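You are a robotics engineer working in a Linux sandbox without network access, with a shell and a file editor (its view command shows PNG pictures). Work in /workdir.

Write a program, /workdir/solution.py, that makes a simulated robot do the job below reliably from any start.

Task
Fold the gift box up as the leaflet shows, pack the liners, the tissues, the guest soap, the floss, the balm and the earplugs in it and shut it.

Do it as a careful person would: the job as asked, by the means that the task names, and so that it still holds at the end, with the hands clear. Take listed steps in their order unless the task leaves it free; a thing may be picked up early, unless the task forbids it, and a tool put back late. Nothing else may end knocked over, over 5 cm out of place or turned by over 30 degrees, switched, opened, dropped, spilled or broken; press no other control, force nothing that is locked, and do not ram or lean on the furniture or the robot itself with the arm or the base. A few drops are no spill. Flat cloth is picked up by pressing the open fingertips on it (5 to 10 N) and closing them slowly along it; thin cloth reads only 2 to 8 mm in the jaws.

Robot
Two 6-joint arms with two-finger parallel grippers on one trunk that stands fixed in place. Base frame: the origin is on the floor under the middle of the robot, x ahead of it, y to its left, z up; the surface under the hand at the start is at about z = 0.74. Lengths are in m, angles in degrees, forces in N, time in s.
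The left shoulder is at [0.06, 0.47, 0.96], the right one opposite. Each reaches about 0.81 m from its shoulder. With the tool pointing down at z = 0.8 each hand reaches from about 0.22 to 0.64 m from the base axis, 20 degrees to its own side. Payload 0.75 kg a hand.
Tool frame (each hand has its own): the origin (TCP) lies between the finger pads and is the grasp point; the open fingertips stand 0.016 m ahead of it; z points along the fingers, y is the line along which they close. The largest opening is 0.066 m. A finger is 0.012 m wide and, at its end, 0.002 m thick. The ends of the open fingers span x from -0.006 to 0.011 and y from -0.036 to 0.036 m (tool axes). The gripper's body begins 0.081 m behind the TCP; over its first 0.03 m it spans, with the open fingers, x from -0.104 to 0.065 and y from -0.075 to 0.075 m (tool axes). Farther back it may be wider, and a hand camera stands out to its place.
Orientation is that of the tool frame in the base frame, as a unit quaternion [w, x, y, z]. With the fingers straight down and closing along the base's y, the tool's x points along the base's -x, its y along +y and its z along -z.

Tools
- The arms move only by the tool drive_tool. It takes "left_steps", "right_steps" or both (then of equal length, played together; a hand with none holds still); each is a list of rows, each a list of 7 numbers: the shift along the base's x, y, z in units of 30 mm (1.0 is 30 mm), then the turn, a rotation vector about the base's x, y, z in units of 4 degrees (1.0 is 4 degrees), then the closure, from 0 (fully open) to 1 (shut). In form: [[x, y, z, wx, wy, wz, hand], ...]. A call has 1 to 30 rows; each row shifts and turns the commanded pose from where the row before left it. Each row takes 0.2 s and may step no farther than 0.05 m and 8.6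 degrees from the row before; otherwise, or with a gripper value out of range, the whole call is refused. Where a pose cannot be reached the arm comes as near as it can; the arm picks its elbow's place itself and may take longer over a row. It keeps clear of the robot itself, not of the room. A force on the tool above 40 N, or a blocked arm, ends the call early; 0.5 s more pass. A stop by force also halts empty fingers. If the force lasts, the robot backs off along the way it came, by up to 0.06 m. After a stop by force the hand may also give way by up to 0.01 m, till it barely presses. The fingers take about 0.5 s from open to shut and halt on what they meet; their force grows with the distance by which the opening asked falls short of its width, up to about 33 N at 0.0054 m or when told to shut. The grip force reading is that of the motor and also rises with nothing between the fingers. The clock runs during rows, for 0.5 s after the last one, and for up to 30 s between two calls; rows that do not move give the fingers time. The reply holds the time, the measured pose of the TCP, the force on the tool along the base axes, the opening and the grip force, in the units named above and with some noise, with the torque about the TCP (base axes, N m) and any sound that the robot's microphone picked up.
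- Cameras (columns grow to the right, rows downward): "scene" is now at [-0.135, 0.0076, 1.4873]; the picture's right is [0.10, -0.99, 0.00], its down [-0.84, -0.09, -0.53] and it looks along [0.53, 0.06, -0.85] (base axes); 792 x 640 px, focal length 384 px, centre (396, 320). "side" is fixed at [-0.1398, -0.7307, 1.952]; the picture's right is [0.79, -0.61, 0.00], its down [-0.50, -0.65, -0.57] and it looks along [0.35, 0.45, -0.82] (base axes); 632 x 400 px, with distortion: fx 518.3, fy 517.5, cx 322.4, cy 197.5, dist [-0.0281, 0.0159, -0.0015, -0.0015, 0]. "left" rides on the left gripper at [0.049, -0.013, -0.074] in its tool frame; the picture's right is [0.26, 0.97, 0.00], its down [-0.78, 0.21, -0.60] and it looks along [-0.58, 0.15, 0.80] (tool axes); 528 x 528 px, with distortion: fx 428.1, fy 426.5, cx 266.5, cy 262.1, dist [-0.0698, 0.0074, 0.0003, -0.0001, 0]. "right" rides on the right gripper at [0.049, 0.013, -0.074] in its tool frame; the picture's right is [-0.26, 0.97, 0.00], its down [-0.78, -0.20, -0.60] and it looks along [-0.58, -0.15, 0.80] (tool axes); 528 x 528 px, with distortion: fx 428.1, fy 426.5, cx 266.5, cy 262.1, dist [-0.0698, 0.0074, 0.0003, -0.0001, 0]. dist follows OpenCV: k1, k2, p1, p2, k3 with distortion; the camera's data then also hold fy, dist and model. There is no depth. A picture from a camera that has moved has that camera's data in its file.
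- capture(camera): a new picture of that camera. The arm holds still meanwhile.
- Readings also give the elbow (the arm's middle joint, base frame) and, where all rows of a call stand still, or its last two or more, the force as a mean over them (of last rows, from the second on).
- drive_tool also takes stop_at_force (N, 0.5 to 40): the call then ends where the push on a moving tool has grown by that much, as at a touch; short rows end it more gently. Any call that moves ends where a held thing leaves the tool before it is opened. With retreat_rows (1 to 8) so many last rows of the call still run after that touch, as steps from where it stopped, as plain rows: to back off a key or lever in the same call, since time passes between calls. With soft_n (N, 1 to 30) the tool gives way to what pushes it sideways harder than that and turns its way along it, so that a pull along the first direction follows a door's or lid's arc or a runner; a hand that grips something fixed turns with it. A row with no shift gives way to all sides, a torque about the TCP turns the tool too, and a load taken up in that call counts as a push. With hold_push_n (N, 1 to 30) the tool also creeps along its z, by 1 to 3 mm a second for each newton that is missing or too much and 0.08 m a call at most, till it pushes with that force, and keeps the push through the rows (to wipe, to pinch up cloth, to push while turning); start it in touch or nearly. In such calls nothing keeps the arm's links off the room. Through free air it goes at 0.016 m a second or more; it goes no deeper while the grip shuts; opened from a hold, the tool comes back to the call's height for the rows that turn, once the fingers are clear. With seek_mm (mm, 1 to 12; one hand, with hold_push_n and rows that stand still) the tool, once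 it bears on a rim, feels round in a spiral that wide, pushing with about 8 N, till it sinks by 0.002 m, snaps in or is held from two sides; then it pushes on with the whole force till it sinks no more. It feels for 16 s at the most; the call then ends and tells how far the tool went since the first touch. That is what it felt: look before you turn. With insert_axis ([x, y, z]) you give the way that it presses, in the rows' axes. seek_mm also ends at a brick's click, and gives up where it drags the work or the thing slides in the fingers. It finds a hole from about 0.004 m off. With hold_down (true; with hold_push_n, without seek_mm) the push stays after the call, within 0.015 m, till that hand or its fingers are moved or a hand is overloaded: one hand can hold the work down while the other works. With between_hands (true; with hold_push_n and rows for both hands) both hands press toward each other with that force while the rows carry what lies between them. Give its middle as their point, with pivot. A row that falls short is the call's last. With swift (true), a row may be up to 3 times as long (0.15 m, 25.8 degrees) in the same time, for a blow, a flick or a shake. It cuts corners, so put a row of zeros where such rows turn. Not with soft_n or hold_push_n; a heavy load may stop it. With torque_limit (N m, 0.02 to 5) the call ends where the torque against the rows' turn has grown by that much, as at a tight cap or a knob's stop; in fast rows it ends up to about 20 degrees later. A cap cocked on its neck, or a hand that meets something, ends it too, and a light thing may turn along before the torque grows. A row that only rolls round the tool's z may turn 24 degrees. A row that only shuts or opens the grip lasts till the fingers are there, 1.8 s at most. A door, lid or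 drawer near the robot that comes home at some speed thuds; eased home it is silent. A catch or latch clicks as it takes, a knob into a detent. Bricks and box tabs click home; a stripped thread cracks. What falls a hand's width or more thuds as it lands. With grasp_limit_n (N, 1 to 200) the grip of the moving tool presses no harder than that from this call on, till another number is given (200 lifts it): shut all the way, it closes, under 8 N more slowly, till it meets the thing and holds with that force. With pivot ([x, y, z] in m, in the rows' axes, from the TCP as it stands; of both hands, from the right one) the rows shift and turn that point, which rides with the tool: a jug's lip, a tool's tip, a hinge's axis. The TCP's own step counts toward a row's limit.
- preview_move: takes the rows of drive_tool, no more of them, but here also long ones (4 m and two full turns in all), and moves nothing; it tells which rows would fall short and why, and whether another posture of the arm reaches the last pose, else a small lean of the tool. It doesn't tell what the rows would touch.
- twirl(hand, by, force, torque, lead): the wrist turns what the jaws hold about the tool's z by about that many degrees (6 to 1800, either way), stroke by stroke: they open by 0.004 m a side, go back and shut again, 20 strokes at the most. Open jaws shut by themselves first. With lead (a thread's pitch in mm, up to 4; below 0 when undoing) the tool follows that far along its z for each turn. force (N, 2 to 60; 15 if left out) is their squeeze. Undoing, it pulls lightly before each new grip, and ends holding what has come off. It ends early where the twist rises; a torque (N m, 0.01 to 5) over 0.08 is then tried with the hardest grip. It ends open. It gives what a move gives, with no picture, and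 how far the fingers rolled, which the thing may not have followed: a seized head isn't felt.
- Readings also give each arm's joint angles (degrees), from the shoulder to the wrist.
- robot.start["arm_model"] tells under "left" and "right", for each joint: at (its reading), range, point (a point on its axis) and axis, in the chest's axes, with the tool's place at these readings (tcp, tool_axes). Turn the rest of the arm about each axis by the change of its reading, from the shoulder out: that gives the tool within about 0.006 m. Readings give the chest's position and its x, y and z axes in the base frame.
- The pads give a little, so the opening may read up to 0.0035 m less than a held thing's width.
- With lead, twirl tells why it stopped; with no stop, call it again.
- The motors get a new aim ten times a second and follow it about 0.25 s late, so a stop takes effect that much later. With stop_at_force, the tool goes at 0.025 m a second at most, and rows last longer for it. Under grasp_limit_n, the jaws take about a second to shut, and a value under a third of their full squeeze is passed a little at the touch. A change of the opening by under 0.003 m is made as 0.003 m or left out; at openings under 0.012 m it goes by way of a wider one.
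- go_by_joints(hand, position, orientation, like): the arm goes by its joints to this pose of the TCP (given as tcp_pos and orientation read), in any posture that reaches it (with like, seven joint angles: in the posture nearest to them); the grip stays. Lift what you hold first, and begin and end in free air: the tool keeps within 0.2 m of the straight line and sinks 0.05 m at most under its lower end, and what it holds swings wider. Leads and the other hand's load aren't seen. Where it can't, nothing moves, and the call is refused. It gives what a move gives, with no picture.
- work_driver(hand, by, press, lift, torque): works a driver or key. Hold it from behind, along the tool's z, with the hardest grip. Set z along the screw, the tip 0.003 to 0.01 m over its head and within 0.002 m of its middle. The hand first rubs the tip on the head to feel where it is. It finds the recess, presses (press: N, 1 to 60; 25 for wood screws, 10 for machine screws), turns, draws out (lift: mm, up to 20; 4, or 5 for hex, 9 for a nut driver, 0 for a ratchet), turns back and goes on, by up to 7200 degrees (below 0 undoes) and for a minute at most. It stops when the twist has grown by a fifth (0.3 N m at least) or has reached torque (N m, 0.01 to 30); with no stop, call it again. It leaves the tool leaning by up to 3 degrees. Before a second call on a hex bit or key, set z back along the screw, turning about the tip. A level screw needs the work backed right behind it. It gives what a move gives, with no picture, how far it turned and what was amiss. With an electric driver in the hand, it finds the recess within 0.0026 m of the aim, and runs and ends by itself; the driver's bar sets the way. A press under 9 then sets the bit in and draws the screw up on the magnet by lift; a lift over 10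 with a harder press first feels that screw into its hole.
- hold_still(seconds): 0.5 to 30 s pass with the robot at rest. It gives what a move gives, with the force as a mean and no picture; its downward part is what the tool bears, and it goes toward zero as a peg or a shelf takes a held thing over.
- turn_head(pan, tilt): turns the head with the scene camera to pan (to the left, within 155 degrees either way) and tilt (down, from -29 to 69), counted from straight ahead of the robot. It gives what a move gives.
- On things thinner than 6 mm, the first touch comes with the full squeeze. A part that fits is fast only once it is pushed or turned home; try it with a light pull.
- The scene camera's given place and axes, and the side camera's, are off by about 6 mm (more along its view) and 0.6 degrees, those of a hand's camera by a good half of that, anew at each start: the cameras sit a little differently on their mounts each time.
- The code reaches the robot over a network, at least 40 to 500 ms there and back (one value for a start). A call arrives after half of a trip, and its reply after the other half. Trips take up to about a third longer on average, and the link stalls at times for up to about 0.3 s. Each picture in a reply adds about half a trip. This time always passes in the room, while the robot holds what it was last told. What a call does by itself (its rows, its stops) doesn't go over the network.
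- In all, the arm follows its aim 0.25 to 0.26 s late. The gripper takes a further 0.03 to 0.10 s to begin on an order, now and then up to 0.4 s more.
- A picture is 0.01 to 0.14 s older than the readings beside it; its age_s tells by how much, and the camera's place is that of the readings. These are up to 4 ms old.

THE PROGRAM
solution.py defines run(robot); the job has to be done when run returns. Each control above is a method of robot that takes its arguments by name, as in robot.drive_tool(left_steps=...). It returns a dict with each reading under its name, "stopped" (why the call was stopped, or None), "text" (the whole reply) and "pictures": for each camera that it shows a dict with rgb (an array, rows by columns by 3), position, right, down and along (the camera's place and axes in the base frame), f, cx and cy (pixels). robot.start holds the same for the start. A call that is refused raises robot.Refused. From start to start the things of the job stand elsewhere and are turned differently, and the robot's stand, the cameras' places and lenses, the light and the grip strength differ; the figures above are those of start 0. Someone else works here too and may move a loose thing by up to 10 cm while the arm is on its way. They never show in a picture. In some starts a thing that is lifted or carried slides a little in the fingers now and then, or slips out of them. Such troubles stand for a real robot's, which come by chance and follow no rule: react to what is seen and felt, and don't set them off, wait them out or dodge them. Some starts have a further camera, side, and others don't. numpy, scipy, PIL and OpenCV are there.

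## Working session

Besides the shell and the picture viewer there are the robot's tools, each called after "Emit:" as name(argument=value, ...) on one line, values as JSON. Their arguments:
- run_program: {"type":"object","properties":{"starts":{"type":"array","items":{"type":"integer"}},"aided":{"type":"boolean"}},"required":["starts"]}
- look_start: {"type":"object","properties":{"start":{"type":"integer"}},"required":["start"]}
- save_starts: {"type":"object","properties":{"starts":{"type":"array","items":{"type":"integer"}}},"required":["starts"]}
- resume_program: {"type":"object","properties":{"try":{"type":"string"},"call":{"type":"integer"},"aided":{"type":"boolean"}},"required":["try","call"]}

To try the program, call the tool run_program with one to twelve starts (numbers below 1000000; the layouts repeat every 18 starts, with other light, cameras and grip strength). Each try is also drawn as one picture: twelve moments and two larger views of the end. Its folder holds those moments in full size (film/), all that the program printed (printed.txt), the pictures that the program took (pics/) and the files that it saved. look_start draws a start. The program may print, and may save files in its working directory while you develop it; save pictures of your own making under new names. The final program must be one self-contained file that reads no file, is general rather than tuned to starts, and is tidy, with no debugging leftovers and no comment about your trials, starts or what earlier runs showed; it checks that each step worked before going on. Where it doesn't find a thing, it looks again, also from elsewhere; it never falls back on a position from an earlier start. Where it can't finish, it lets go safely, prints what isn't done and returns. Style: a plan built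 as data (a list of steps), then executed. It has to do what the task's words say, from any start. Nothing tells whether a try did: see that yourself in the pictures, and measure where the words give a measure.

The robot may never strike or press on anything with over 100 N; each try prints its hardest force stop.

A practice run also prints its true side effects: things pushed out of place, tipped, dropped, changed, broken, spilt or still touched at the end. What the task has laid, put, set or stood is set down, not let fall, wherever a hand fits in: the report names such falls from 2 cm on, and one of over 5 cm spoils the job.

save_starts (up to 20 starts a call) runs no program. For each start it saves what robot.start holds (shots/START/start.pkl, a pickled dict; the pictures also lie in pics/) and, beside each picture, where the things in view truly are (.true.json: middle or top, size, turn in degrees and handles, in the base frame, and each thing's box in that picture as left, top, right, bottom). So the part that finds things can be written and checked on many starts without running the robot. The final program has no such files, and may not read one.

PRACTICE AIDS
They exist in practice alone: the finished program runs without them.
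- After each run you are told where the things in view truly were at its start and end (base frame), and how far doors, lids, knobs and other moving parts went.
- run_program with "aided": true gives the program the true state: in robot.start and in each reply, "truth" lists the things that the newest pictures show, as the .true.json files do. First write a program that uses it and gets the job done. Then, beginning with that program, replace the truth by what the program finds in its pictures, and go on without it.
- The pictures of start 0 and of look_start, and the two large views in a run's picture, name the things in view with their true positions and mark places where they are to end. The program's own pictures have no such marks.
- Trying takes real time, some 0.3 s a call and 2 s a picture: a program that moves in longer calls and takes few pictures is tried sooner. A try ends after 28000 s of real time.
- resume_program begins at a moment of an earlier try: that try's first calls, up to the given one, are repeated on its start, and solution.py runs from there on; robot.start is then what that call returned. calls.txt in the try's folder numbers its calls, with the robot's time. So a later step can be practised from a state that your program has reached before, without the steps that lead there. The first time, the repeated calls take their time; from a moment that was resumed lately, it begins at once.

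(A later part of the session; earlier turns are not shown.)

```bash
cd /workdir; cat src/c_box.py src/e_hands.py src/x_dev.py
```

```text
# ----------------------------------------------------------------- the box
# Box frame: origin on the table under the floor's middle, y toward the front wall, z up.
# Side +1 is the one at +x. Outlines are those of the flat blank, in mm.

CARD = 3 * MM
HALF_WIDTH, HALF_DEPTH, HEIGHT = 101.5 * MM, 76.5 * MM, 51 * MM


def mirrored(half):
    return half + [(-x, y) for x, y in half[::-1]]


def make_panels():
    """Each panel's parent, a point on its crease, the crease's axis, and its outline."""
    panels = {
        'floor': (None, (0, 0), (1, 0), mirrored([(101.5, -76.5), (101.5, 76.5)])),
        'front': ('floor', (0, 76.5), (1, 0), mirrored([(103, 76.5), (103, 126.8)])),
        'rim': ('front', (0, 126.8), (1, 0), mirrored([(99, 126.8), (99, 133.3)])),
        'inner': ('rim', (0, 133.3), (1, 0), mirrored([(99, 133.3), (96.1, 182.3), (73.5, 182.3), (72, 185.3),
                                                       (40, 185.3), (38.5, 182.3)])),
        'back': ('floor', (0, -76.5), (-1, 0), mirrored([(102.5, -127), (102.5, -76.5)])),
        'lid': ('back', (0, -127), (-1, 0), mirrored([(98, -270.5), (98, -127)])),
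        'flap': ('lid', (0, -270.5), (-1, 0), mirrored([(80.8, -312.3), (93, -270.5)])),
    }
    for s, sign in ((1, '+'), (-1, '-')):
        def half(outline):
            return [(s * x, y) for x, y in outline][::s]
        panels['side' + sign] = ('floor', (s * 101.5, 0), (0, -s), half([(101.5, -73.5), (152, -73.5), (152, 73.5), (101.5, 73.5)]))
        panels['front ear' + sign] = ('side' + sign, (0, 73.5), (1, 0),
                                      half([(105, 73.5), (150.1, 73.5), (150.1, 113.7), (140, 133.8), (105, 133.8)]))
        panels['back ear' + sign] = ('side' + sign, (0, -73.5), (-1, 0),
                                     half([(105, -131), (140, -131), (150.1, -111), (150.1, -73.5), (105, -73.5)]))
        panels['wing' + sign] = ('lid', (s * 98, 0), (0, -s), half([(98, -263), (139.5, -247.2), (139.5, -180), (131.5, -162.5),
                                                                    (122, -147), (112, -137.3), (98, -131.5)]))
    return {name: (parent, np.array([*point, 0]) * MM + UP * CARD / 2, np.array([*axis, 0.0]),
                   np.c_[np.array(outline) * MM, np.full(len(outline), CARD / 2)])
            for name, (parent, point, axis, outline) in panels.items()}


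PANELS = make_panels()
SLOTS = [np.array([(37.7, 68.3), (37.7, 72.8), (74.4, 72.8), (74.4, 68.3)])[::s] * [s * MM, MM] for s in (1, -1)]


class Box:
    """Where the box lies and how far each crease is folded."""

    def __init__(self, pose, folds=None):
        self.pose = pose
        self.folds = {name: 0.0 for name in PANELS}
        self.folds.update(folds or {})

    def changed(self, folds):
        return Box(self.pose, {**self.folds, **folds})

    def frames(self):
        """For each panel, the motion from the flat blank's coordinates to the base frame."""
        frames = {}
        for name, (parent, point, axis, _) in PANELS.items():
            frames[name] = frames[parent] @ about(point, axis, self.folds[name]) if parent else self.pose
        return frames

    def raised_points(self):
        points = np.vstack([frame(PANEL_POINTS[name]) for name, frame in self.frames().items()])
        return points[points[:, 2] > TABLE + 8 * MM]


def panel_points(outline, pitch=8 * MM):
    """Points all over a panel."""
    low, high = outline.min(0), outline.max(0)
    grid = np.stack(np.meshgrid(span(low[0], high[0], pitch), span(low[1], high[1], pitch), low[2]), -1).reshape(-1, 3)
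    contour = (outline[:, :2] / MM).astype(np.float32)
    return grid[[cv2.pointPolygonTest(contour, tuple(point[:2] / MM), True) > -1 for point in grid]]


PANEL_POINTS = {name: panel_points(panel[3]) for name, panel in PANELS.items()}


def flat_mask(resolution, margin=0.04):
    """The flat blank as a picture from above, and the box coordinates of its first pixel."""
    corner = np.array([-0.152, -0.313]) - margin
    size = np.ceil((np.array([0.304, 0.499]) + 2 * margin) / resolution).astype(int)
    mask = np.zeros(size[::-1], np.uint8)
    for _, _, _, outline in PANELS.values():
        cv2.fillPoly(mask, [np.round((outline[:, :2] - corner) / resolution * 16).astype(np.int32)], 1, shift=4)
    return mask, corner


def flat_edges():
    """Points along the flat blank's cut edges, with their outward normals."""
    mask, corner = flat_mask(0.5 * MM)
    points, normals = [], []
    for outline in [panel[3][:, :2] for panel in PANELS.values()] + SLOTS:
        for a, b in zip(outline, np.roll(outline, -1, 0)):
            length = np.linalg.norm(b - a)
            normal = unit([b[1] - a[1], a[0] - b[0]])
            for along in np.arange(3 * MM, length - 2.9 * MM, 5 * MM):
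                point = a + unit(b - a) * along
                column, row = np.round((point + 5 * MM * normal - corner) / (0.5 * MM)).astype(int)
                if not mask[row, column] or any(outline is slot for slot in SLOTS):
                    points.append([*point, CARD])
                    normals.append([*normal, 0])
    return np.array(points), np.array(normals)


FLAT_EDGES = flat_edges()



class Crease:
    """A place on a panel's crease, and the arcs that the panel sweeps about it."""

    def __init__(self, box, name, along=0.0):
        parent, point, axis, _ = PANELS[name]
        frame = box.frames()[parent]
        self.origin = frame(point + np.abs(axis) * along)
        self.axis, self.inward = frame.R @ axis, frame.R[:, 2]
        self.out = np.cross(self.inward, self.axis)

    def radial(self, angle):
        return turn(self.axis, angle) @ self.out

    def tangent(self, angle):
        return turn(self.axis, angle) @ self.inward

    def outside(self, angle, radius):
        """A point on the panel's outer face."""
        return self.origin + radius * self.radial(angle) - CARD / 2 * self.tangent(angle)

# ------------------------------------------------------------ hand postures

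TIP_WIDTH, TIP_THICKNESS = 9.6 * MM, 2 * MM


def hand_axes(closing, lean=(0, 0, 0)):
    """Tool axes: closing along a level direction, the wrist leaning by a level vector of so many degrees."""
    closing = unit(closing)
    upright = np.array([np.cross(closing, -UP), closing, -UP]).T
    return from_vector(np.cross(UP, lean)) @ upright


def fingertip_at(point, R, finger=0, gap=0.0, push=(0, 0, 0), flank=0):
    """The aim that has a finger's end over a point, its lowest corner level with it.

    finger is +1 or -1 along the tool's y, flank likewise along its x; 0 means the middle."""
    middle = R @ [FINGERTIP[0] + flank * TIP_WIDTH / 2, finger * gap / 2, FINGERTIP[2]]
    drop = (abs(R[2, 0]) + flank * R[2, 0]) * TIP_WIDTH / 2 + max(0.0, -R[2, 1] * finger if finger else abs(R[2, 1])) * TIP_THICKNESS
    return Aim(Pose(np.asarray(point) - middle + UP * drop, R), gap, push)


def reaching_axes(arm, point, least=0.0, swing=0.0, flip=1, closing=None):
    """Tool axes that lean toward the arm's shoulder, or so many degrees beside it, just enough to reach a point."""
    inward = rot_z(swing) @ unit((arm.shoulder - point) * [1, 1, 0])
    for lean in np.arange(least, 50.0, 1.5):
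        R = hand_axes(flip * (np.cross(inward, UP) if closing is None else closing), inward * lean)
        pose = fingertip_at(point, R).pose
        if arm.slack(pose) > 0.02 and arm.joints_for(pose)[1] < JOINT_RANGE[1, 1] - 3:
            break
    return R


# The gripper's rail, depth camera, hand camera and wrist, as ranges along the tool's axes.
GRIPPER = np.array([[[-25, 25], [-75, 75], [-111, -81]], [[-104, 0], [-25, 25], [-140, -81]],
                    [[0, 65], [-30, 30], [-110, -62]], [[-35, 35], [-45, 45], [-230, -111]]]) * MM
GRIPPER_POINTS = np.vstack([np.stack(np.meshgrid(*[span(*extent, 0.015) for extent in part]), -1).reshape(-1, 3) for part in GRIPPER])
DECK_FRONT, DECK_TOP = 0.18, 0.833


def hand_points(aim):
    """Points all over a gripper and its fingers."""
    fingers = [[x, s * (aim.gap / 2 + y), FINGERTIP[2] - h] for h in np.arange(0, 0.098, 0.008) for s in (1, -1)
               for x in (max(-0.002 - 0.371 * h, -0.018), min(0.0074 + 0.2 * h, 0.018)) for y in (0, TIP_THICKNESS + 0.43 * h)]
    return aim.pose(np.vstack([GRIPPER_POINTS, fingers]))


def deck_clearance(points):
    return np.hypot(np.maximum(points[:, 0] - DECK_FRONT, 0), np.maximum(points[:, 2] - DECK_TOP, 0)).min()


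def aim_of(leg):
    return leg[0] if isinstance(leg, tuple) else leg


def holding_aim(arm, spots, other_way, card):
    """Of the ways to press with both fingertips on one of the spots, each given with the widest gap
    that it allows, one that keeps clear of the other hand and the raised card."""
    other = cKDTree(np.vstack([hand_points(aim_of(leg)) for leg in other_way]))
    card = cKDTree(card) if len(card) else other
    best = (-np.inf, None)
    for rank, (spot, gap) in enumerate(spots):
        for swing, flip, least in itertools.product((0, -15, 15, -30, 30, -50, 50), (1, -1), (12, 24, 36)):
            aim = fingertip_at(spot, reaching_axes(arm, spot, least, swing, flip), gap=gap)
            if not arm.follows([aim, aim.shifted(UP * 0.09)]):
                continue
            points = hand_points(aim)
            room = min(other.query(points, distance_upper_bound=0.04)[0].min() / 0.035,
                       card.query(np.vstack([points, points + UP * 0.03]), distance_upper_bound=0.02)[0].min() / 0.013,
                       deck_clearance(points) / 0.015, (points[:len(GRIPPER_POINTS), 2].min() - TABLE) / 0.025, 1.0)
            score = room - 0.03 * rank - 0.0005 * abs(swing) - 0.02 * (flip < 0) - 0.001 * least
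            if score > best[0]:
                best = (score, aim)
    if best[0] < 0:
        raise Trouble('the box cannot be held where it lies')
    return best[1]

# ---- development harness
import pickle, os, time, sys
np.set_printoptions(precision=1, suppress=True, linewidth=200)
_log = None
def log(*a):
    global _log
    _log = _log or open('log.txt', 'w')
    print(*a, file=_log, flush=True)

class Counting:
    def __init__(self, robot, n=0):
        self.robot, self.n, self.start, self.Refused, self.truth = robot, n, robot.start, robot.Refused, None
    def __getattr__(self, name):
        def call(**k):
            r = getattr(self.robot, name)(**k); self.n += 1
            if 'truth' in r: self.truth = r['truth']
            return r
        return call

def save(body, name, **more):
    S = dict(n=body.robot.n, arms={k: dict(a.__dict__) for k, a in body.arms.items()}, **more)
    def plain(o):
        if isinstance(o, Pose): return ('Pose', o.p, o.R)
        if isinstance(o, Aim): return ('Aim', plain(o.pose), o.gap, o.push)
        if isinstance(o, Box): return ('Box', plain(o.pose), o.folds)
        if isinstance(o, dict): return {k: plain(v) for k, v in o.items()}
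        return o
    pickle.dump(plain(S), open(name + '.pkl', 'wb')); log('saved', name, 'at call', body.robot.n)

def unplain(o):
    if isinstance(o, tuple) and len(o) and isinstance(o[0], str) and o[0] == 'Pose': return Pose(o[1], o[2])
    if isinstance(o, tuple) and len(o) and isinstance(o[0], str) and o[0] == 'Box': return Box(unplain(o[1]), o[2])
    if isinstance(o, tuple) and len(o) and isinstance(o[0], str) and o[0] == 'Aim': return Aim(unplain(o[1]), o[2], o[3])
    if isinstance(o, dict): return {k: unplain(v) for k, v in o.items()}
    return o

def restore(robot, path):
    S = unplain(pickle.load(open('/workdir/runs/' + path + '.pkl', 'rb')))
    body = Body.__new__(Body); body.robot = Counting(robot, S['n']); body.stops = []
    body.arms = {k: Arm(k) for k in S['arms']}; body.left, body.right = body.arms['left'], body.arms['right']
    for k, a in body.arms.items(): a.__dict__.update(S['arms'][k]); a.aim = a.aim if isinstance(a.aim, Aim) else Aim(a.aim, OPENING)
    return body, S

SHORT = {'front wall': 'front', 'wall top': 'rim', 'inner wall': 'inner', 'back wall': 'back', 'lid': 'lid', 'lid flap': 'flap'}
for _w, _s in (('left', '+'), ('right', '-')):
    SHORT.update({_w + ' side': 'side' + _s, _w + ' front ear': 'front ear' + _s, _w + ' back ear': 'back ear' + _s, _w + ' lid wing': 'wing' + _s})

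def true_state(body):
    T = {t['name']: t for t in body.robot.truth or []}
    folds = {SHORT[n[9:]]: t['now'] for n, t in T.items() if 'now' in t}
    return T.get('gift box'), folds

def peek(body, tag='', cams=('scene',)):
    folds = {}; b = None
    for c in cams:
        body.robot.capture(camera=c); bb, f = true_state(body); folds.update(f); b = bb or b
    log(tag, 'call', body.robot.n, 'box', b and (b['centre'], b['yaw'], b['tilt']), {k: v for k, v in folds.items() if abs(v) > 0.5})
    return folds

def look(body, arm):
    p = Picture(body.robot.capture(camera=arm.name)['pictures'][arm.name]); p.arm = arm
    p.joints = arm.refined(arm.joints, p.given @ arm.drawn_mount.inverse()); p.pose = arm.true_pose(p.joints) @ arm.mount()
    return p

def dev_calibrate(body, count=7):
    blank, _ = search_blank(Picture(body.robot.start['pictures']['scene']))
    parks = {a: Pose((0.33, 0.42 * a.side, 1.02), DOWN) for a in body.arms.values()}
    for a in parks: body.send_to(a, parks[a])
    rng = np.random.default_rng(1); views = []; fing = {}; arms = list(body.arms.values())
    for arm in (body.right, body.left):
        k = 0
        while k < count:
            R = from_vector(np.r_[rng.uniform(-40, 40, 2), 0]) @ rot_z(rng.uniform(-90, 90) - arm.side * 30) @ DOWN
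            cam = Pose((0, 0, 0), R) @ arm.mount()
            if cam.R[2, 2] > -0.65: continue
            tgt = blank([rng.uniform(-.07, .07), rng.uniform(0.05, 0.13), 0])
            pose = Pose(tgt - cam.R[:, 2] * (rng.uniform(0.2, 0.33) if k > 1 else .34) - cam.p, R); q = arm.joints_for(pose); p = pose.p
            if not arm.reaches(pose) or q[2] < 35 or not 25 < q[4] < 112 or abs(q[3]) > 70 or abs(q[5]) > 130 or p[2] < .83 or not .28 < p[0] < .47 or not .27 < (p - .2 * R[:, 2])[0] < .5: continue
            body.move({arm: [Aim(pose, OPENING)] * 3}); pic = look(body, arm)
            m, miss = match_flat(pic, blank, (60, 45, 30, 20, 12, 6, 3, 2) if k < 2 else (25, 12, 6, 3, 2))
            log(arm.name, 'servo', (arm.pose.p - pose.p) / MM, 'miss', miss)
            if miss < .4: views.append((pic, m)); k += 1; blank, ms = calibrate(arms, views, blank, fing)
        pics = [v[0] for v in views if v[0].arm is arm]; fing[arm] = (pics[0], match_fingers(arm, pics))
        body.move({arm: [Aim(parks[arm], OPENING)]})
    blank, ms = calibrate(arms, views, blank, fing); log(np.array(ms) * 10, blank.p / MM, yaw_of(blank)); log(body.left.errors, body.right.errors)
    return blank


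def tip(arm, finger=0):
    return arm.pose([FINGERTIP[0], finger * arm.gap / 2, FINGERTIP[2]])

def true_box(body, box, cams=('scene',), tag=''):
    T = {}
    for c in cams:
        body.robot.capture(camera=c); T.update({t['name']: t for t in body.robot.truth})
    folds = {SHORT[n[9:]]: t['now'] for n, t in T.items() if 'now' in t}
    new = box.changed(folds); b = T.get('gift box')
    if b:
        pts = [(SHORT[n[9:]], np.array(t['centre'])) for n, t in T.items() if 'now' in t]
        fr = Box(Pose(), new.folds).frames()
        def mid(n): o = PANELS[n][3]; return fr[n]((o.min(0) + o.max(0)) / 2)
        pts = [(mid(n), c) for n, c in pts if n in ('front', 'back', 'lid', 'flap', 'side+', 'side-', 'rim')] + [(np.zeros(3), np.array(b['centre']))] * 2
        y0 = wrap(b['yaw'] + 180)
        x = least_squares(lambda v: np.r_[np.concatenate([(on_table(*v)(m) - c)[:2] / MM for m, c in pts]), v[2] - y0], [*b['centre'][:2], y0], loss='soft_l1').x
        new.pose = on_table(*x)
    log(tag, 'call', body.robot.n, 'box', new.pose.p[:2] / MM, round(yaw_of(new.pose), 1), 'tilt', b and b['tilt'], {k: v for k, v in folds.items() if abs(v) > 0.5})
    return new

def clearance(a, b):
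    A, B = hand_points(a), hand_points(b)
    return round(cKDTree(A).query(B)[0].min() / MM), round(deck_clearance(np.vstack([A, B])) / MM)

WR = []
class DevJob(Job):
    cams = ('scene',)
    def move(self, ways, **o):
        n = max(len(w) for w in ways.values()); cs = []
        for i in range(n):
            g = lambda arm: (lambda a: a[0] if isinstance(a, tuple) else a)(ways[arm][min(i, len(ways[arm]) - 1)]) if arm in ways else arm.aim
            cs.append(clearance(g(self.left), g(self.right)))
        cs = np.array(cs)
        if cs.min() < 12: log('   CLOSE hands/deck', cs.min(0), 'at', cs.argmin(0), 'of', n)
        for arm, w in ways.items():
            bad = [i for i, a in enumerate(w) if not arm.reaches((a[0] if isinstance(a, tuple) else a).pose)]
            if bad: log('   UNREACHABLE', arm.name, bad)
        n = len(self.body.stops)
        try: self.body.move(ways, **o)
        finally:
            for w in self.body.stops[n:]: log('   STOP', w[:150])
            r = self.body.reply
            WR.append({k: (a.joints.copy(), a.force.copy(), np.array(r[k + '_moment']), a.inverse(a.told), a.sure) for k, a in self.body.arms.items()})
            pickle.dump(WR, open('wr.pkl', 'wb'))
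    def note(self, tag, cams=None):
        L, R = self.left, self.right
        log('  ', tag, 't', round(self.body.reply['clock']), 'L', (L.pose.p - L.aim.pose.p) / MM, L.force, round(L.gap / MM), 'R', (R.pose.p - R.aim.pose.p) / MM, R.force, round(R.gap / MM),
            [l for l in self.body.reply['text'].splitlines() if 'sound' in l.lower() or 'click' in l.lower()])
        return true_box(self.body, self.box, cams or self.cams, '     ')
    def see(self, tag='', cams=None):
        self.box = true_box(self.body, self.box, cams or self.cams, tag)
    def save(self, name): save(self.body, name, box=self.box)
def resume(robot, path):
    body, S = restore(robot, path); return DevJob(body, S['box'])

def errs(j): log('   err', *[(a.pose.p - a.aim.pose.p) / MM for a in (j.left, j.right)])
```

```bash
cd /workdir; cat src/f_job.py
```

```text
# ------------------------------------------------------------------ folding

SIDE_WIDTH, INNER_WIDTH = 50.5 * MM, 49 * MM
SIGN = {1: '+', -1: '-'}
CLEAR = TABLE + 0.11        # a TCP this high passes over the walls


def through(at, keys, counts):
    """The aims along straight stretches between rows of key values, so many to each stretch."""
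    return [at(*(a + k / count * (b - a))) for a, b, count in zip(keys, keys[1:], counts) for k in range(1, count + 1)]


class Job:
    """The hands' work on the box."""

    def __init__(self, body, box):
        self.body, self.box, self.left, self.right = body, box, body.left, body.right

    def move(self, ways, **options):
        self.body.move(ways, **options)

    def other(self, arm):
        return self.left if arm is self.right else self.right

    @staticmethod
    def pressing(arm, aim, force, height=CLEAR):
        """The way down to an aim at which the fingers press."""
        return arm.way_to(aim, height) + [(aim.shifted(UP * 0.01), 0.02), (aim, 0.004), aim.shifted(-UP * MM).pushing(-UP * force)]

    @staticmethod
    def lifting(arm, height=CLEAR):
        aim = arm.aim.pushing((0, 0, 0))
        return [(aim.shifted(UP * 0.01), 0.005), aim.shifted(UP * max(0.011, height - aim.pose.p[2]))]

    def stand_off(self, *arms, height=CLEAR):
        """Lifts hands off and takes them to their own sides."""
        self.move({arm: self.lifting(arm, height) for arm in arms})
        self.move({arm: arm.way_to(Aim(Pose((0.33, -0.12 + arm.side * 0.36, height + 0.04), DOWN), 0.04), height) for arm in arms})

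    def hold(self, arm, spots, way, boxes=(), force=18):
        """Presses the box down at one of the spots, out of the way that the other hand will go."""
        card = np.vstack([box.raised_points() for box in (self.box, *boxes)])
        aim = holding_aim(arm, [(self.box.pose([x * MM, y * MM, CARD]), gap * MM) for x, y, gap in spots], way, card)
        self.move({arm: self.pressing(arm, aim, force)})

    def against(self, worker, way, share=0.7, **options):
        """Moves one hand while the other, which holds the box, pushes against it."""
        holder = self.other(worker)
        rest = holder.aim.pushing(holder.aim.push * UP)
        counter = [rest.pushing(rest.push - share * aim_of(leg).push * [1, 1, 0]) for leg in way]
        self.move({worker: way, holder: counter}, **options)

    def drag(self, goal, spots):
        """Slides the box over the table under the hands."""
        axes = {arm: reaching_axes(arm, max(goal(spot), self.box.pose(spot), key=lambda p: np.linalg.norm(p - arm.shoulder)), 12)
                for arm, spot in spots.items()}
        self.move({arm: self.pressing(arm, fingertip_at(self.box.pose(spot), axes[arm]), 8) for arm, spot in spots.items()})
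        ways = {arm: [] for arm in spots}
        for share in (0.1, 0.4, 0.7, 1.0):
            for arm, spot in spots.items():
                drag = 3 * unit(goal(spot) - self.box.pose(spot))
                ways[arm].append(fingertip_at(self.box.pose.toward(goal, share)(spot) - UP * MM, axes[arm], push=drag - 8 * UP))
        self.move(ways, step=0.01)
        self.box = Box(goal, self.box.folds)
        self.stand_off(*spots)

    def slide(self, arm, goal):
        """Slides the box under the hand that holds it."""
        motion = goal @ self.box.pose.inverse()
        push = arm.aim.push * UP * 0.6
        self.move({arm: [arm.aim.pushing(push), Aim(motion @ arm.aim.pose, arm.aim.gap, push + 3 * unit(goal.p - self.box.pose.p))]}, step=0.01)
        self.move({arm: [arm.aim.pushing(push / 0.6)]})
        self.box = Box(goal, self.box.folds)

    def ear_way(self, end, s, peak=145):
        """Takes an ear's far end between the fingers, low down, and turns it well past square."""
        arm, name = self.right, end + ' ear' + SIGN[s]
        crease, first = Crease(self.box, name, s * 0.111), self.box.folds[name]
        sense = np.sign(crease.axis @ UP)

        def at(angle, limits, back=0.0, force=0.0):
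            skew = np.clip(angle - np.interp(angle, [60, 140], [0, 22]), *limits) - angle
            R = hand_axes(-sense * crease.tangent(angle + skew) * [1, 1, 0])
            point = crease.outside(angle, 0.046) - (back + abs(np.sin(np.radians(skew))) * TIP_WIDTH / 2) * crease.tangent(angle)
            return fingertip_at(point, R, sense, 0.013 + 2 * back + 0.0002 * max(skew, 0), force * crease.tangent(angle))

        choices = [limits for cut in range(0, 55, 3) for limits in ((cut - 3, 180), (-10, 125 - cut))]
        limits = next((limits for limits in choices if arm.follows([at(first, limits, 9 * MM)] + [at(angle, limits) for angle in span(first, peak, 10)])), None)
        if limits is None:
            raise Trouble('an ear is out of reach')
        start, last = at(first, limits, 9 * MM), at(65, limits, 9 * MM)
        return ([start.shifted(crease.axis * sense * 0.045), (start, 0.012)]
                + [at(angle, limits, force=np.interp(angle, [0, 140], [0.5, 2])) for angle in span(first, peak, 6.4)] + [at(peak, limits, force=2)] * 4
                + [at(angle, limits) for angle in span(peak, 85, 10)] + [last, last.shifted(UP * 0.07)])

    def work(self, arm, way, height=CLEAR):
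        self.move({arm: arm.way_to(aim_of(way[0]), height)})
        self.against(arm, way)

    def across(self, crease):
        """The box's axis that runs across a crease, and which finger is the outer one when they close along it."""
        closing = self.box.pose.R @ np.round(np.abs(self.box.pose.R.T @ crease.out))
        return closing, np.sign(closing @ crease.out)

    def pry_ways(self, name, width, along, peak, push, lift, roll=0.2):
        """The ways to press a finger's pad against a flat panel's edge, and to flick the panel up by it."""
        crease = Crease(self.box, name, along)
        closing, finger = self.across(crease)

        def at(angle, beyond=0.0, radial=0.0, down=0.0):
            force = -radial * crease.radial(angle) + min(angle / 25, 1) * lift * crease.tangent(angle) - down * UP
            return fingertip_at(crease.outside(angle, width + beyond), hand_axes(closing, crease.out * (3 - roll * angle)), finger, 0.055, force)

        touch = [at(0, 6 * MM).shifted(UP * 0.03), (at(0, 6 * MM).shifted(UP * 0.01), 0.02), (at(0, 6 * MM, down=4), 0.004),
                 (at(0, 0, 3, 4), 0.003), at(0, 0, push, 4)]
        flick = ([at(0, 0, push, 4)] * 2 + [at(angle, 0, push) for angle in span(0, peak, np.degrees(7 * MM / width))]
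                 + [at(peak, 0, push), at(peak * 0.83, 0, push), at(peak * 0.67, 0, push / 2), at(peak * 0.55, 0, 1), at(peak * 0.42, 10 * MM)])
        return touch, flick + [flick[-1].shifted(UP * 0.04)]

    def pry(self, arm, name, touch, flick):
        out = Crease(self.box, name).out
        self.work(arm, touch)
        miss = out * (out @ (arm.pose.p - arm.aim.pose.p))
        self.against(arm, [aim.shifted(miss) for aim in flick])

    def side_way(self, s, peak=147):
        """Takes a side by its raised edge and bends it over as far as it goes, so that it springs back to upright."""
        name = 'side' + SIGN[s]
        crease, first = Crease(self.box, name, -0.01), self.box.folds[name]

        def at(angle, share=1.0):
            R = hand_axes(self.box.pose.R[:, 0], crease.out * np.interp(angle, [40, 90], [2, 12]))
            if angle < 80:
                point = crease.outside(angle, SIDE_WIDTH) - 11 * MM * UP
                point[2] = max(point[2], TABLE + MM)
            else:
                point = crease.outside(angle, SIDE_WIDTH - 10 * MM)
            force = np.interp(angle, [0, 90], [2, 4.5]) * crease.tangent(angle) - np.interp(angle, [30, 70], [4, 0]) * crease.radial(angle)
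            return fingertip_at(point, R, s, np.interp(angle, [70, 125], [0.055, 0.02]), force * share)

        start, last = at(first, 0).shifted(crease.out * 0.012), at(70, 0)
        return ([start.shifted(UP * 0.04), (start, 0.01), (at(first), 0.004)] + [at(angle) for angle in span(first, peak, 7)]
                + [at(peak, share=4)] * 12 + [at(peak)] + [at(angle, 0) for angle in span(peak, 70, 9)] + [last.shifted(UP * 0.05)])

    def side_grip(self, arm, s, along=0.0, lean=0.0):
        """The aim, with open fingers, at which they would close on an upright side."""
        upright = self.box.changed({'side' + SIGN[s]: 90})
        R = hand_axes(self.box.pose.R[:, 0] * -arm.side, self.box.pose.R[:, 1] * arm.side * lean)
        return fingertip_at(upright.frames()['side' + SIGN[s]]([s * 0.126, along, CARD / 2]), R, gap=0.04)

    def straighten_way(self, arm, s):
        """Pinches a side, which leaves it as upright as its crease will stay."""
        grip = self.side_grip(arm, s)
        return [grip.shifted(UP * 0.05), (grip, 0.015)] + [grip.opened(0)] * 6 + [grip] * 3 + [grip.shifted(UP * 0.05)]

    def front_state(self, front, rolled):
        inner = np.interp(rolled, [0, 60, 130, 180], [0, 58, 115, 90])
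        return self.box.changed({'front': front, 'rim': rolled - inner, 'inner': inner})

    def tilt_ways(self, arm, name, s, along, peak=72, lean=45):
        """Takes a side by its top and tips the floor up about the crease of a wall that the other hand keeps flat.
        The first way ends where the crease is slack again, the second lays the box down."""
        crease = Crease(self.box, name)
        R = hand_axes(self.box.pose.R[:, 0] * -arm.side, -crease.out * lean)
        upright = self.box.changed({'side' + SIGN[s]: 88})
        grip = fingertip_at(upright.frames()['side' + SIGN[s]]([s * 0.126, along, CARD / 2]), R, gap=0.04)

        def at(angle, force=0.0):
            return Aim(about(crease.origin, crease.axis, -angle) @ grip.pose, 0.0, force * (turn(crease.axis, -angle) @ UP))

        rest = 0.5 * peak
        return ([grip.shifted(UP * 0.05), (grip, 0.015)] + [at(0)] * 4 + [at(angle, min(angle / 10, 2)) for angle in span(0, peak, 5)]
                + [at(peak, 2)] * 6 + [at(angle) for angle in span(peak, rest, 6)],
                [at(angle) for angle in span(rest, 0, 5)] + [grip] * 3 + [grip.shifted(UP * 0.07)])

    def curl_way(self):
        """With one fingertip on the front wall and the other finger under the inner wall's edge, rolls the wall top
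        far over, so that it stays curled."""
        front, rim = self.box.folds['front'], self.box.folds['rim'] + self.box.folds['inner']
        forward = self.box.pose.R[:, 1]

        def at(front, rim, slope, wider, raised, force):
            frames = self.box.changed({'front': front, 'rim': rim, 'inner': 0}).frames()
            point = frames['front']([-0.01, 0.117, CARD + raised * MM])
            R = hand_axes(forward, forward * (90 - slope))
            gap = (frames['inner']([0, 0.1823, 0]) - point) @ R[:, 1] + wider * MM
            return fingertip_at(point, R, -1, min(gap, OPENING), -UP * force)

        slope = max(63, front + rim + 25)
        keys = np.array([[front, rim, slope, 12, 6, 0], [front, rim, slope, 0, 0, 3], [front - 8, 85, 134, 0, 0, 7], [15, 131, 146, 0, 0, 5]])
        start, last = at(*keys[0]), at(front - 8, 72, 105, 22, 5, 0)
        return ([start.shifted(-start.pose.R[:, 2] * 0.07), (start, 0.015)] + through(at, keys, (2, 12, 7)) + [at(*keys[-1])] * 8
                + [at(front - 8, 85, 125, 4, 0, 2), last, last.shifted(UP * 0.07)])

    def lock_way(self):
        """Leans the curled inner wall over with one finger, stands the front wall up with the other, presses the
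        inner wall down over the ears, and squeezes the two walls together."""
        first = [self.box.folds[name] for name in ('front', 'rim', 'inner')]
        forward, across = self.box.pose.R[:, 1], self.box.pose.R[:, 0]

        def at(front, rim, inner, radius, wider, inward, down):
            state = self.box.changed({'front': front, 'rim': rim, 'inner': inner})
            crease = Crease(state, 'inner')
            point = crease.outside(inner, radius * MM)
            lean = np.interp(front + rim + inner, [147, 185, 230, 270], [50, 17, 6, 0])
            R = hand_axes(forward, forward * lean - across * np.interp(lean, [0, 25], [20, 8]))
            wall = Crease(state, 'front')
            normal = -wall.tangent(front)
            gap = np.clip((wall.outside(front, 0) - point) @ normal / (R[:, 1] @ normal) + wider * MM, 0, OPENING)
            return fingertip_at(point, R, -1, gap, -inward * forward - down * UP)

        keys = np.array([[*first, 38, 22, 0, 0], [48, 94, 2, 40, 8, 1, 1], [58, 86, 2, 41, 0, 3, 0], [84, 64, 0, 42, -1, 4, 0],
                         [89, 80, 12, 42, 0, 0, 5], [90, 80, 38, 44, 1, 0, 6], [90, 80, 65, 48, 3, 0, 8], [90, 65, 115, 48, 2, 0, 2]])
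        way = through(at, keys, (6, 2, 5, 5, 4, 4, 4))
        start = at(*keys[0]).shifted(forward * 0.012)
        return [start.shifted(UP * 0.03), (start, 0.015)] + way + [way[-1].opened(0)] * 5
```

```bash
cd /workdir; cat src/d_sight.py; cat off.py t23.py t25.py show.py; ls runs | tail -20; cat runs/053_start16/log.txt
```

```text
# ------------------------------------------------------------------- sight

class Picture:
    """A camera's picture with its lens and its pose."""

    def __init__(self, data):
        self.rgb = np.asarray(data['rgb'])[..., :3].astype(np.float32)
        self.height, self.width = self.rgb.shape[:2]
        self.focal = np.array([data['f'], data.get('fy', data['f'])], float)
        self.centre = np.array([data['cx'], data['cy']], float)
        self.dist = np.array(data.get('dist', np.zeros(5)), float)
        axes = np.transpose([data['right'], data['down'], data['along']])
        self.given = self.pose = Pose(data['position'], Rotation.from_matrix(axes).as_matrix())
        self.arm = self.joints = None
        soft = gaussian_filter(self.rgb, (0.6, 0.6, 0))
        self.bright = soft.max(2)
        self.red = 300 * (soft[..., 0] - soft[..., 1]) / (soft.sum(2) + 60)

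    def project(self, points, pose=None):
        pose = pose or self.pose
        q = (np.asarray(points) - pose.p) @ pose.R
        depth = np.maximum(q[..., 2], 1e-3)
        x, y = np.clip(q[..., 0] / depth, -1.6, 1.6), np.clip(q[..., 1] / depth, -1.6, 1.6)
        k1, k2, p1, p2, k3 = self.dist
        r2 = x * x + y * y
        scale = 1 + r2 * (k1 + r2 * (k2 + r2 * k3))
        bent = np.stack([x * scale + 2 * p1 * x * y + p2 * (r2 + 2 * x * x),
                         y * scale + p1 * (r2 + 2 * y * y) + 2 * p2 * x * y], -1)
        return bent * self.focal + self.centre

    def on_plane(self, pixels, height):
        """Where the pixels' rays meet a level plane."""
        matrix = np.array([[self.focal[0], 0, self.centre[0]], [0, self.focal[1], self.centre[1]], [0, 0, 1]])
        flat = cv2.undistortPoints(np.asarray(pixels, float).reshape(-1, 1, 2), matrix, self.dist).reshape(-1, 2)
        rays = np.c_[flat, np.ones(len(flat))] @ self.pose.R.T
        return self.pose.p + rays * ((height - self.pose.p[2]) / np.minimum(rays[:, 2:], -1e-3))

    def shows(self, pixels, margin=3):
        return np.all((pixels > margin) & (pixels < [self.width - 1 - margin, self.height - 1 - margin]), -1)

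    def card_masks(self):
        """Pixels of the card's colour, and dark ones (the robot), behind which anything may be."""
        level = np.percentile(self.bright, 85)
        dark = cv2.morphologyEx((self.bright < 0.42 * level).astype(np.uint8), cv2.MORPH_OPEN, np.ones((5, 5)))
        red, green, blue = np.moveaxis(gaussian_filter(self.rgb, (1, 1, 0)), 2, 0)
        card = (self.red > 9) & (blue - green > -0.55 * (red - green)) & (dark == 0)
        return card, dark > 0


def sample(image, pixels, order=1):
    return map_coordinates(image, [pixels[..., 1], pixels[..., 0]], order=order, mode='nearest')


def find_steps(image, pixels, normals, reach, blind=None):
    """The steepest fall of an image along each normal: where it is and how steep."""
    offsets = np.arange(-reach - 1, reach + 1.01, 0.25)
    probes = pixels[:, None] + normals[:, None] * offsets[None, :, None]
    values = sample(image, probes)
    fall = values[:, :-4] - values[:, 4:]
    if blind is not None:
        fall = fall * (sample(blind, probes[:, 2:-2], 0) == 0)
    best, peak = fall.argmax(1), fall.max(1)
    near = np.abs(np.arange(fall.shape[1]) - best[:, None]) < 8
    weight = np.clip(fall - 0.6 * peak[:, None], 0, None) * near
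    shift = weight @ offsets[2:-2] / (weight.sum(1) + 1e-9)
    return pixels + normals * shift[:, None], peak


def search_blank(picture):
    """The flat blank's pose by trying its outline at every turn and place on the table, and the match."""
    cell = 4 * MM
    xs, ys = np.arange(-0.15, 1.0, cell), np.arange(-0.95, 0.7, cell)
    grid = np.stack([*np.meshgrid(xs, ys), np.full((len(ys), len(xs)), TABLE)], -1)
    pixels = picture.project(grid)
    card, dark = picture.card_masks()
    evidence = sample(np.where(card, 1.0, np.where(dark, 0.0, -1.0)), pixels) * picture.shows(pixels)
    mask, corner = flat_mask(cell, 0.025)
    shape = mask - 0.5 * (cv2.dilate(mask, np.ones((11, 11), np.uint8)) - mask)
    half, best = 92, (-np.inf, None)
    for yaw in np.arange(-180, 180, 3.0):
        R = rot_z(yaw)[:2, :2]
        template = cv2.warpAffine(shape.astype(np.float32), np.c_[R, R @ corner / cell + half], (2 * half + 1,) * 2)
        scores = cv2.matchTemplate(evidence.astype(np.float32), template, cv2.TM_CCORR)
        _, score, _, (column, row) = cv2.minMaxLoc(scores)
        if score > best[0]:
            best = (score, on_table(xs[column + half], ys[row + half], yaw))
    return best[1], best[0] / mask.sum()


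def match_flat(picture, blank, reaches):
    """Fits the camera's pose to the flat blank's edges. Gives the matches and their typical miss in pixels."""
    points, normals = FLAT_EDGES
    start = blank.inverse() @ picture.pose
    blind = cv2.dilate(picture.card_masks()[1].astype(np.uint8), np.ones((7, 7), np.uint8))
    change = np.zeros(6)

    def camera(v):
        return Pose(start.p + v[3:] * MM, from_vector(v[:3]) @ start.R)

    for reach in reaches:
        pixels = picture.project(points, camera(change))
        across = unit(picture.project(points + 1e-4 * normals, camera(change)) - pixels)
        found, peak = find_steps(picture.red, pixels, across, reach, blind)
        good = picture.shows(pixels, 5) & (peak > 3.5)
        if good.sum() < 25:
            return None, np.inf
        matches = points[good], found[good], across[good]

        def misses(v):
            return np.r_[edge_misses(picture, camera(v), matches), v[:3] * reach * 0.04, v[3:] * reach * 0.012]

        change = least_squares(misses, change, loss='cauchy', f_scale=max(0.3, reach / 5), max_nfev=15).x
    return matches, np.median(np.abs(edge_misses(picture, camera(change), matches)))


def edge_misses(picture, camera, matches):
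    points, found, across = matches
    return np.sum((picture.project(points, camera) - found) * across, 1)


def finger_edges():
    """Points on the open fingers' outline as a hand's camera sees it, with the outline's direction."""
    points, directions = [], []
    for s in (1, -1):
        far, near = np.array([-2.16, s * 33.14, 16.6]), np.array([7.36, s * 33.1, 16.4])
        outer = np.array([7.36, s * 36.96, 16.4])
        far_edge, outer_edge = np.array([-0.371, s * 0.105, -1]), np.array([0.201, s * 0.433, -1])
        points += [far + far_edge * t for t in np.linspace(3, 30, 10)]
        points += [far + (near - far) * t for t in np.linspace(0.15, 0.85, 8)]
        points += [outer + outer_edge * t for t in np.linspace(3, 14, 8)]
        directions += [s * far_edge] * 10 + [s * (far - near)] * 8 + [-s * outer_edge] * 8
    return np.array(points) * MM, unit(directions) * MM


def match_fingers(arm, pictures):
    """Finds the open fingers, the only thing that is dark in all of a hand's pictures."""
    picture, brightest = pictures[0], np.max([p.bright for p in pictures], 0)
    points, directions = finger_edges()
    darkness = -np.minimum(brightest, 0.6 * np.percentile(brightest, 70))
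    errors = arm.errors.copy()

    def outline(errors):
        pixels = picture.project(points, arm.mount(errors))
        along = unit(picture.project(points + 0.1 * directions, arm.mount(errors)) - pixels)
        return pixels, np.c_[-along[:, 1], along[:, 0]]

    shifts = np.stack(np.meshgrid(*[np.arange(-12, 12.1, 1.0)] * 3), -1).reshape(-1, 3)
    errors[9:12] = 0
    across = outline(errors)[1]
    tried = picture.project(points[None] - shifts[:, None] * MM, arm.mount(errors))
    errors[9:12] = shifts[np.argmax((sample(darkness, tried - 4 * across) - sample(darkness, tried + 4 * across)).sum(1))]
    for reach in (7, 4, 3):
        pixels, across = outline(errors)
        found, peak = find_steps(darkness, pixels, across, reach)
        good = picture.shows(pixels) & (peak > 10)
        matches = points[good], found[good], across[good]

        def misses(shift):
            return np.r_[edge_misses(picture, arm.mount(np.r_[errors[:9], shift]), matches), 0.05 * shift]

        errors[9:12] = least_squares(misses, errors[9:12], loss='cauchy', f_scale=max(0.5, reach / 4)).x
    return matches


ERROR_SPREAD = np.array([1.2, 0.7, 0.8, 3.5, 2.0, 2.5, 0.25, 0.25, 0.25, 4.0, 4.0, 4.0, 3.0, 3.0, 2.0, 0.3, 0.3])


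def calibrate(arms, views, blank, fingers):
    """Fits the arms' errors and the blank's pose to all matched hand pictures. Gives the pose and the misses."""
    first = np.array([blank.p[0] / MM, blank.p[1] / MM, yaw_of(blank)])
    bent = [picture.joints + FLEX * picture.arm.loads(picture.joints) for picture, _ in views]

    def view_misses(x):
        back = on_table(x[0] * MM, x[1] * MM, x[2]).inverse()
        errors = dict(zip(arms, x[3:].reshape(len(arms), -1)))
        ends = {arm: (back @ arm.base(errors[arm]), arm.mount(errors[arm])) for arm in arms}
        for (picture, matches), q in zip(views, bent):
            base, mount = ends[picture.arm]
            yield edge_misses(picture, base @ picture.arm.forward(q + errors[picture.arm][:6]) @ mount, matches)

    def misses(x):
        parts = [miss * min(1.0, np.sqrt(40 / len(miss))) for miss in view_misses(x)] + [(x[:3] - first) / [30, 30, 6]]
        for arm, errors in zip(arms, x[3:].reshape(len(arms), -1)):
            parts.append(errors / ERROR_SPREAD)
            if arm in fingers:
                picture, matches = fingers[arm]
                parts.append(0.7 * edge_misses(picture, arm.mount(errors), matches))
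        return np.concatenate(parts)

    x = least_squares(misses, np.r_[first, np.concatenate([arm.errors for arm in arms])], loss='soft_l1', max_nfev=20).x
    for arm, errors in zip(arms, x[3:].reshape(len(arms), -1)):
        arm.errors = errors
    return on_table(x[0] * MM, x[1] * MM, x[2]), [np.median(np.abs(miss)) for miss in view_misses(x)]

# offline harness
exec(''.join(open(f).read() for f in sorted(__import__('glob').glob('/workdir/src/[a-x]_*.py'))))
class FakeBody:
    def __init__(s):
        s.left,s.right=Arm('left'),Arm('right'); s.arms={'left':s.left,'right':s.right}
def ojob(x,y,yaw=0,folds={}): return Job(FakeBody(),Box(on_table(x,y,yaw),folds))
def report(tag,j,holder,spots,way,boxes=()):
    t=time.time(); card=np.vstack([b.raised_points() for b in (j.box,*boxes)]); w=j.other(holder)
    try: a=holding_aim(holder,[(j.box.pose([x*MM,y*MM,CARD]),g*MM) for x,y,g in spots],way,card)
    except Trouble as e: print(tag,e); return
    c=np.array([clearance(a,aim_of(l)) for l in way]); z=-a.pose.R[:,2]
    print(tag,'spot',j.box.pose.inverse()(a.pose([FINGERTIP[0],0,FINGERTIP[2]]))[:2]/MM,'lean %.0f az %.0f'%(np.degrees(np.arccos(z[2])),np.degrees(np.arctan2(z[1],z[0]))),'flip',np.sign(a.pose.R[:,0]@(z*[1,1,0])),'hands/deck',c.min(0),'card',round(cKDTree(card).query(hand_points(a))[0].min()/MM) if len(card) else 0,'unreach',[i for i,l in enumerate(way) if not w.reaches(aim_of(l).pose)],len(way),'%.1fs'%(time.time()-t))
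exec(open('off.py').read())
F={'side+':75,'side-':75,'front ear+':76,'front ear-':76,'back ear+':72,'back ear-':72}
def show(j,arm,way):
    for l in way:
        a=aim_of(l); P=hand_points(a); z=-(j.box.pose.R.T@a.pose.R[:,2])
        print(j.box.pose.inverse()(a.pose([[FINGERTIP[0],s*a.gap/2,FINGERTIP[2]] for s in (-1,1)]))[:,1:].ravel()/MM, round(a.gap/MM),'lean %.0f'%np.degrees(np.arctan2(z[1],z[2])),'low',round((P[:len(GRIPPER_POINTS),2].min()-TABLE)/MM),'deck',round(deck_clearance(P)/MM), arm.reaches(a.pose), arm.joints_for(a.pose))
if __name__=='__main__':
    j=ojob(.354,-.215,4,F); t,f=j.pry_ways('front',.1058,-.02,36,5,1.2,0.); show(j,j.left,t+f); report('pry',j,j.right,[(0,-20,60)],t+f)
    j=ojob(.354,-.215,4,{**F,'front':12}); w=j.raise_front_way(); show(j,j.left,w[::3]); report('raise',j,j.right,[(0,-20,60),(0,-45,50)],w)
    j=ojob(.354,-.215,4,{**F,'front':45,'rim':2}); w=j.curl_way(); show(j,j.right,w)
    j=ojob(.335,-.13,0,{**F,'front':38,'rim':62,'inner':10}); w=j.lock_way(); show(j,j.left,w); report('lock',j,j.right,[(0,-45,50),(0,-55,35)],w)
exec(open('t23.py').read().split("if __name__")[0])
j=ojob(.357,-.205,2.2,{**F,'front':30}); w=j.curl_way(); show(j,j.right,w[:24:2]+w[-3:])
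import sys,glob,cv2,numpy as np,os
# show.py pattern cols scale [first last]  -> v/a.png from the newest run (or RUN=...)
d=os.environ.get('RUN') or sorted(glob.glob('/workdir/runs/*'),key=os.path.getmtime)[-1]
F=sorted(f for p in sys.argv[1].split(',') for f in glob.glob(f'{d}/pics/*{p}*.png') if '/000_' not in f); cols=int(sys.argv[2]); sc=float(sys.argv[3])
if len(sys.argv)>4: F=eval('F['+sys.argv[4]+']') if ':' in sys.argv[4] else [F[int(i)] for i in sys.argv[4].split(',')]
ims=[]
for f in F:
    im=cv2.imread(f)
    if 'left' in f or 'right' in f: im=cv2.rotate(im,cv2.ROTATE_180)
    elif 'scene' in f:
        c=eval(os.environ.get('CROP','(330,130,680,480)')); im=im[c[1]:c[3],c[0]:c[2]]
    im=cv2.resize(im,(int(528*sc),int(528*sc)),interpolation=cv2.INTER_AREA if im.shape[0]>528*sc else cv2.INTER_CUBIC); cv2.putText(im,os.path.basename(f)[:-4],(3,14),0,.5,(0,255,255),1); ims.append(im)
while len(ims)%cols: ims.append(ims[0]*0)
cv2.imwrite('/workdir/v/a.png',np.vstack([np.hstack(ims[i:i+cols]) for i in range(0,len(ims),cols)]))
039_start0
039_start1
039_start2
039_start3
039_start4
039_start5
040_start16
041_start16
042_start16
043_start16
044_start16
045_start16
046_start16
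047_start16
048_start16
049_start16
050_start16
051_start16
052_start16
053_start16
   12 t 870 L [-3.3  1.1 -2.3] [ 2.5 -6.6  1.5] 12 R [ 4.7 -0.2  0.5] [-4.4 -2.8 20.1] 40 []
      call 300 box [ 341.1 -134.3] 3.2 tilt 0 {'front': 89.8, 'inner': 108.9, 'rim': 69.5, 'front ear-': 89.6, 'back ear+': 75.3, 'front ear+': 89.6, 'back ear-': 66.5}
      tipA [-3.2 69.7  5.9] head pan, tilt: [7.7, 62.0]
   30 t 872 L [-3.4  1.3 -2.6] [-1.2  2.2  1.8] 30 R [ 4.8 -0.2  0.5] [-3.4 -4.1 20.9] 40 []
      call 302 box [ 341.1 -134.3] 3.2 tilt 0 {'front': 89.8, 'inner': 108.8, 'rim': 69.6, 'front ear-': 89.6, 'back ear+': 75.3, 'front ear+': 89.6, 'back ear-': 66.5}
      tipA [-3.2 61.   5.6] head pan, tilt: [7.7, 62.0]
up call 305 box [ 341.5 -134.3] 3.2 tilt 0 {'rim': 69.6, 'inner': 108.7, 'front': 89.8, 'back ear+': 75.3, 'back ear-': 66.5, 'front ear-': 89.6, 'front ear+': 89.6, 'side+': 89.1, 'side-': 89.2}
saved up at call 305
   press t 880 L [-3.1  1.8  0.9] [ 0.9 -2.3 19.3] 30 R [ 5.  -0.2  0.4] [-3.2 -3.3 18.9] 40 []
      call 307 box [ 341.7 -134.3] 3.1 tilt 0 {'rim': 69.8, 'inner': 108.2, 'front': 89.8, 'back ear+': 75.3, 'back ear-': 66.5, 'front ear+': 89.6, 'front ear-': 89.6}
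      tipA [-18.2  73.5  53.6] head pan, tilt: [7.7, 62.0]
   press t 882 L [-3.1  1.8  0.7] [-9.1 14.2 23.7] 30 R [ 5.  -0.1  0.4] [-3.4 -3.5 19.7] 40 []
      call 309 box [ 341.7 -134.3] 3.1 tilt 0 {'rim': 69.9, 'inner': 108.1, 'front': 89.7, 'back ear+': 75.3, 'back ear-': 66.5, 'front ear-': 89.6, 'front ear+': 89.6}
      tipA [-18.2  73.4  53.3] head pan, tilt: [7.7, 62.0]
end call 312 box [ 341.6 -134.3] 3.1 tilt 0 {'rim': 69.8, 'back ear+': 75.2, 'back ear-': 66.5, 'inner': 108.1, 'front': 89.7, 'front ear+': 89.6, 'front ear-': 89.6, 'side+': 89.1}
saved locked at call 312
```

```bash
cd /workdir; ls runs/053_start16 runs/053_start16/pics; cat runs/053_start16/printed.txt; tail -20 runs/053_start16/calls.txt; ls start0/pics; nproc
```

```text
runs/053_start16:
calls.txt
film
film.png
locked.pkl
log.txt
pics
printed.txt
solution.py
up.pkl
wr.pkl

runs/053_start16/pics:
361_scene.json
361_scene.png
363_scene.json
363_scene.png
365_scene.json
365_scene.png
367_scene.json
367_scene.png
368_left.json
368_left.png
370_scene.json
370_scene.png
372_scene.json
372_scene.png
374_scene.json
374_scene.png
375_left.json
375_left.png
293 859.5 s drive_tool
294 859.6 s capture
295 863.3 s drive_tool
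296 863.5 s capture
297 867.2 s drive_tool
298 867.3 s capture
299 869.7 s drive_tool
300 869.8 s capture
301 871.7 s drive_tool
302 871.8 s capture
303 873.4 s drive_tool
304 873.5 s capture
305 873.7 s capture
306 879.8 s drive_tool
307 879.9 s capture
308 882.2 s drive_tool
309 882.4 s capture
310 884.9 s drive_tool
311 885.0 s capture
312 885.2 s capture
000_left.json
000_left.png
000_right.json
000_right.png
000_scene.json
000_scene.png
000_side.json
000_side.png
2
```

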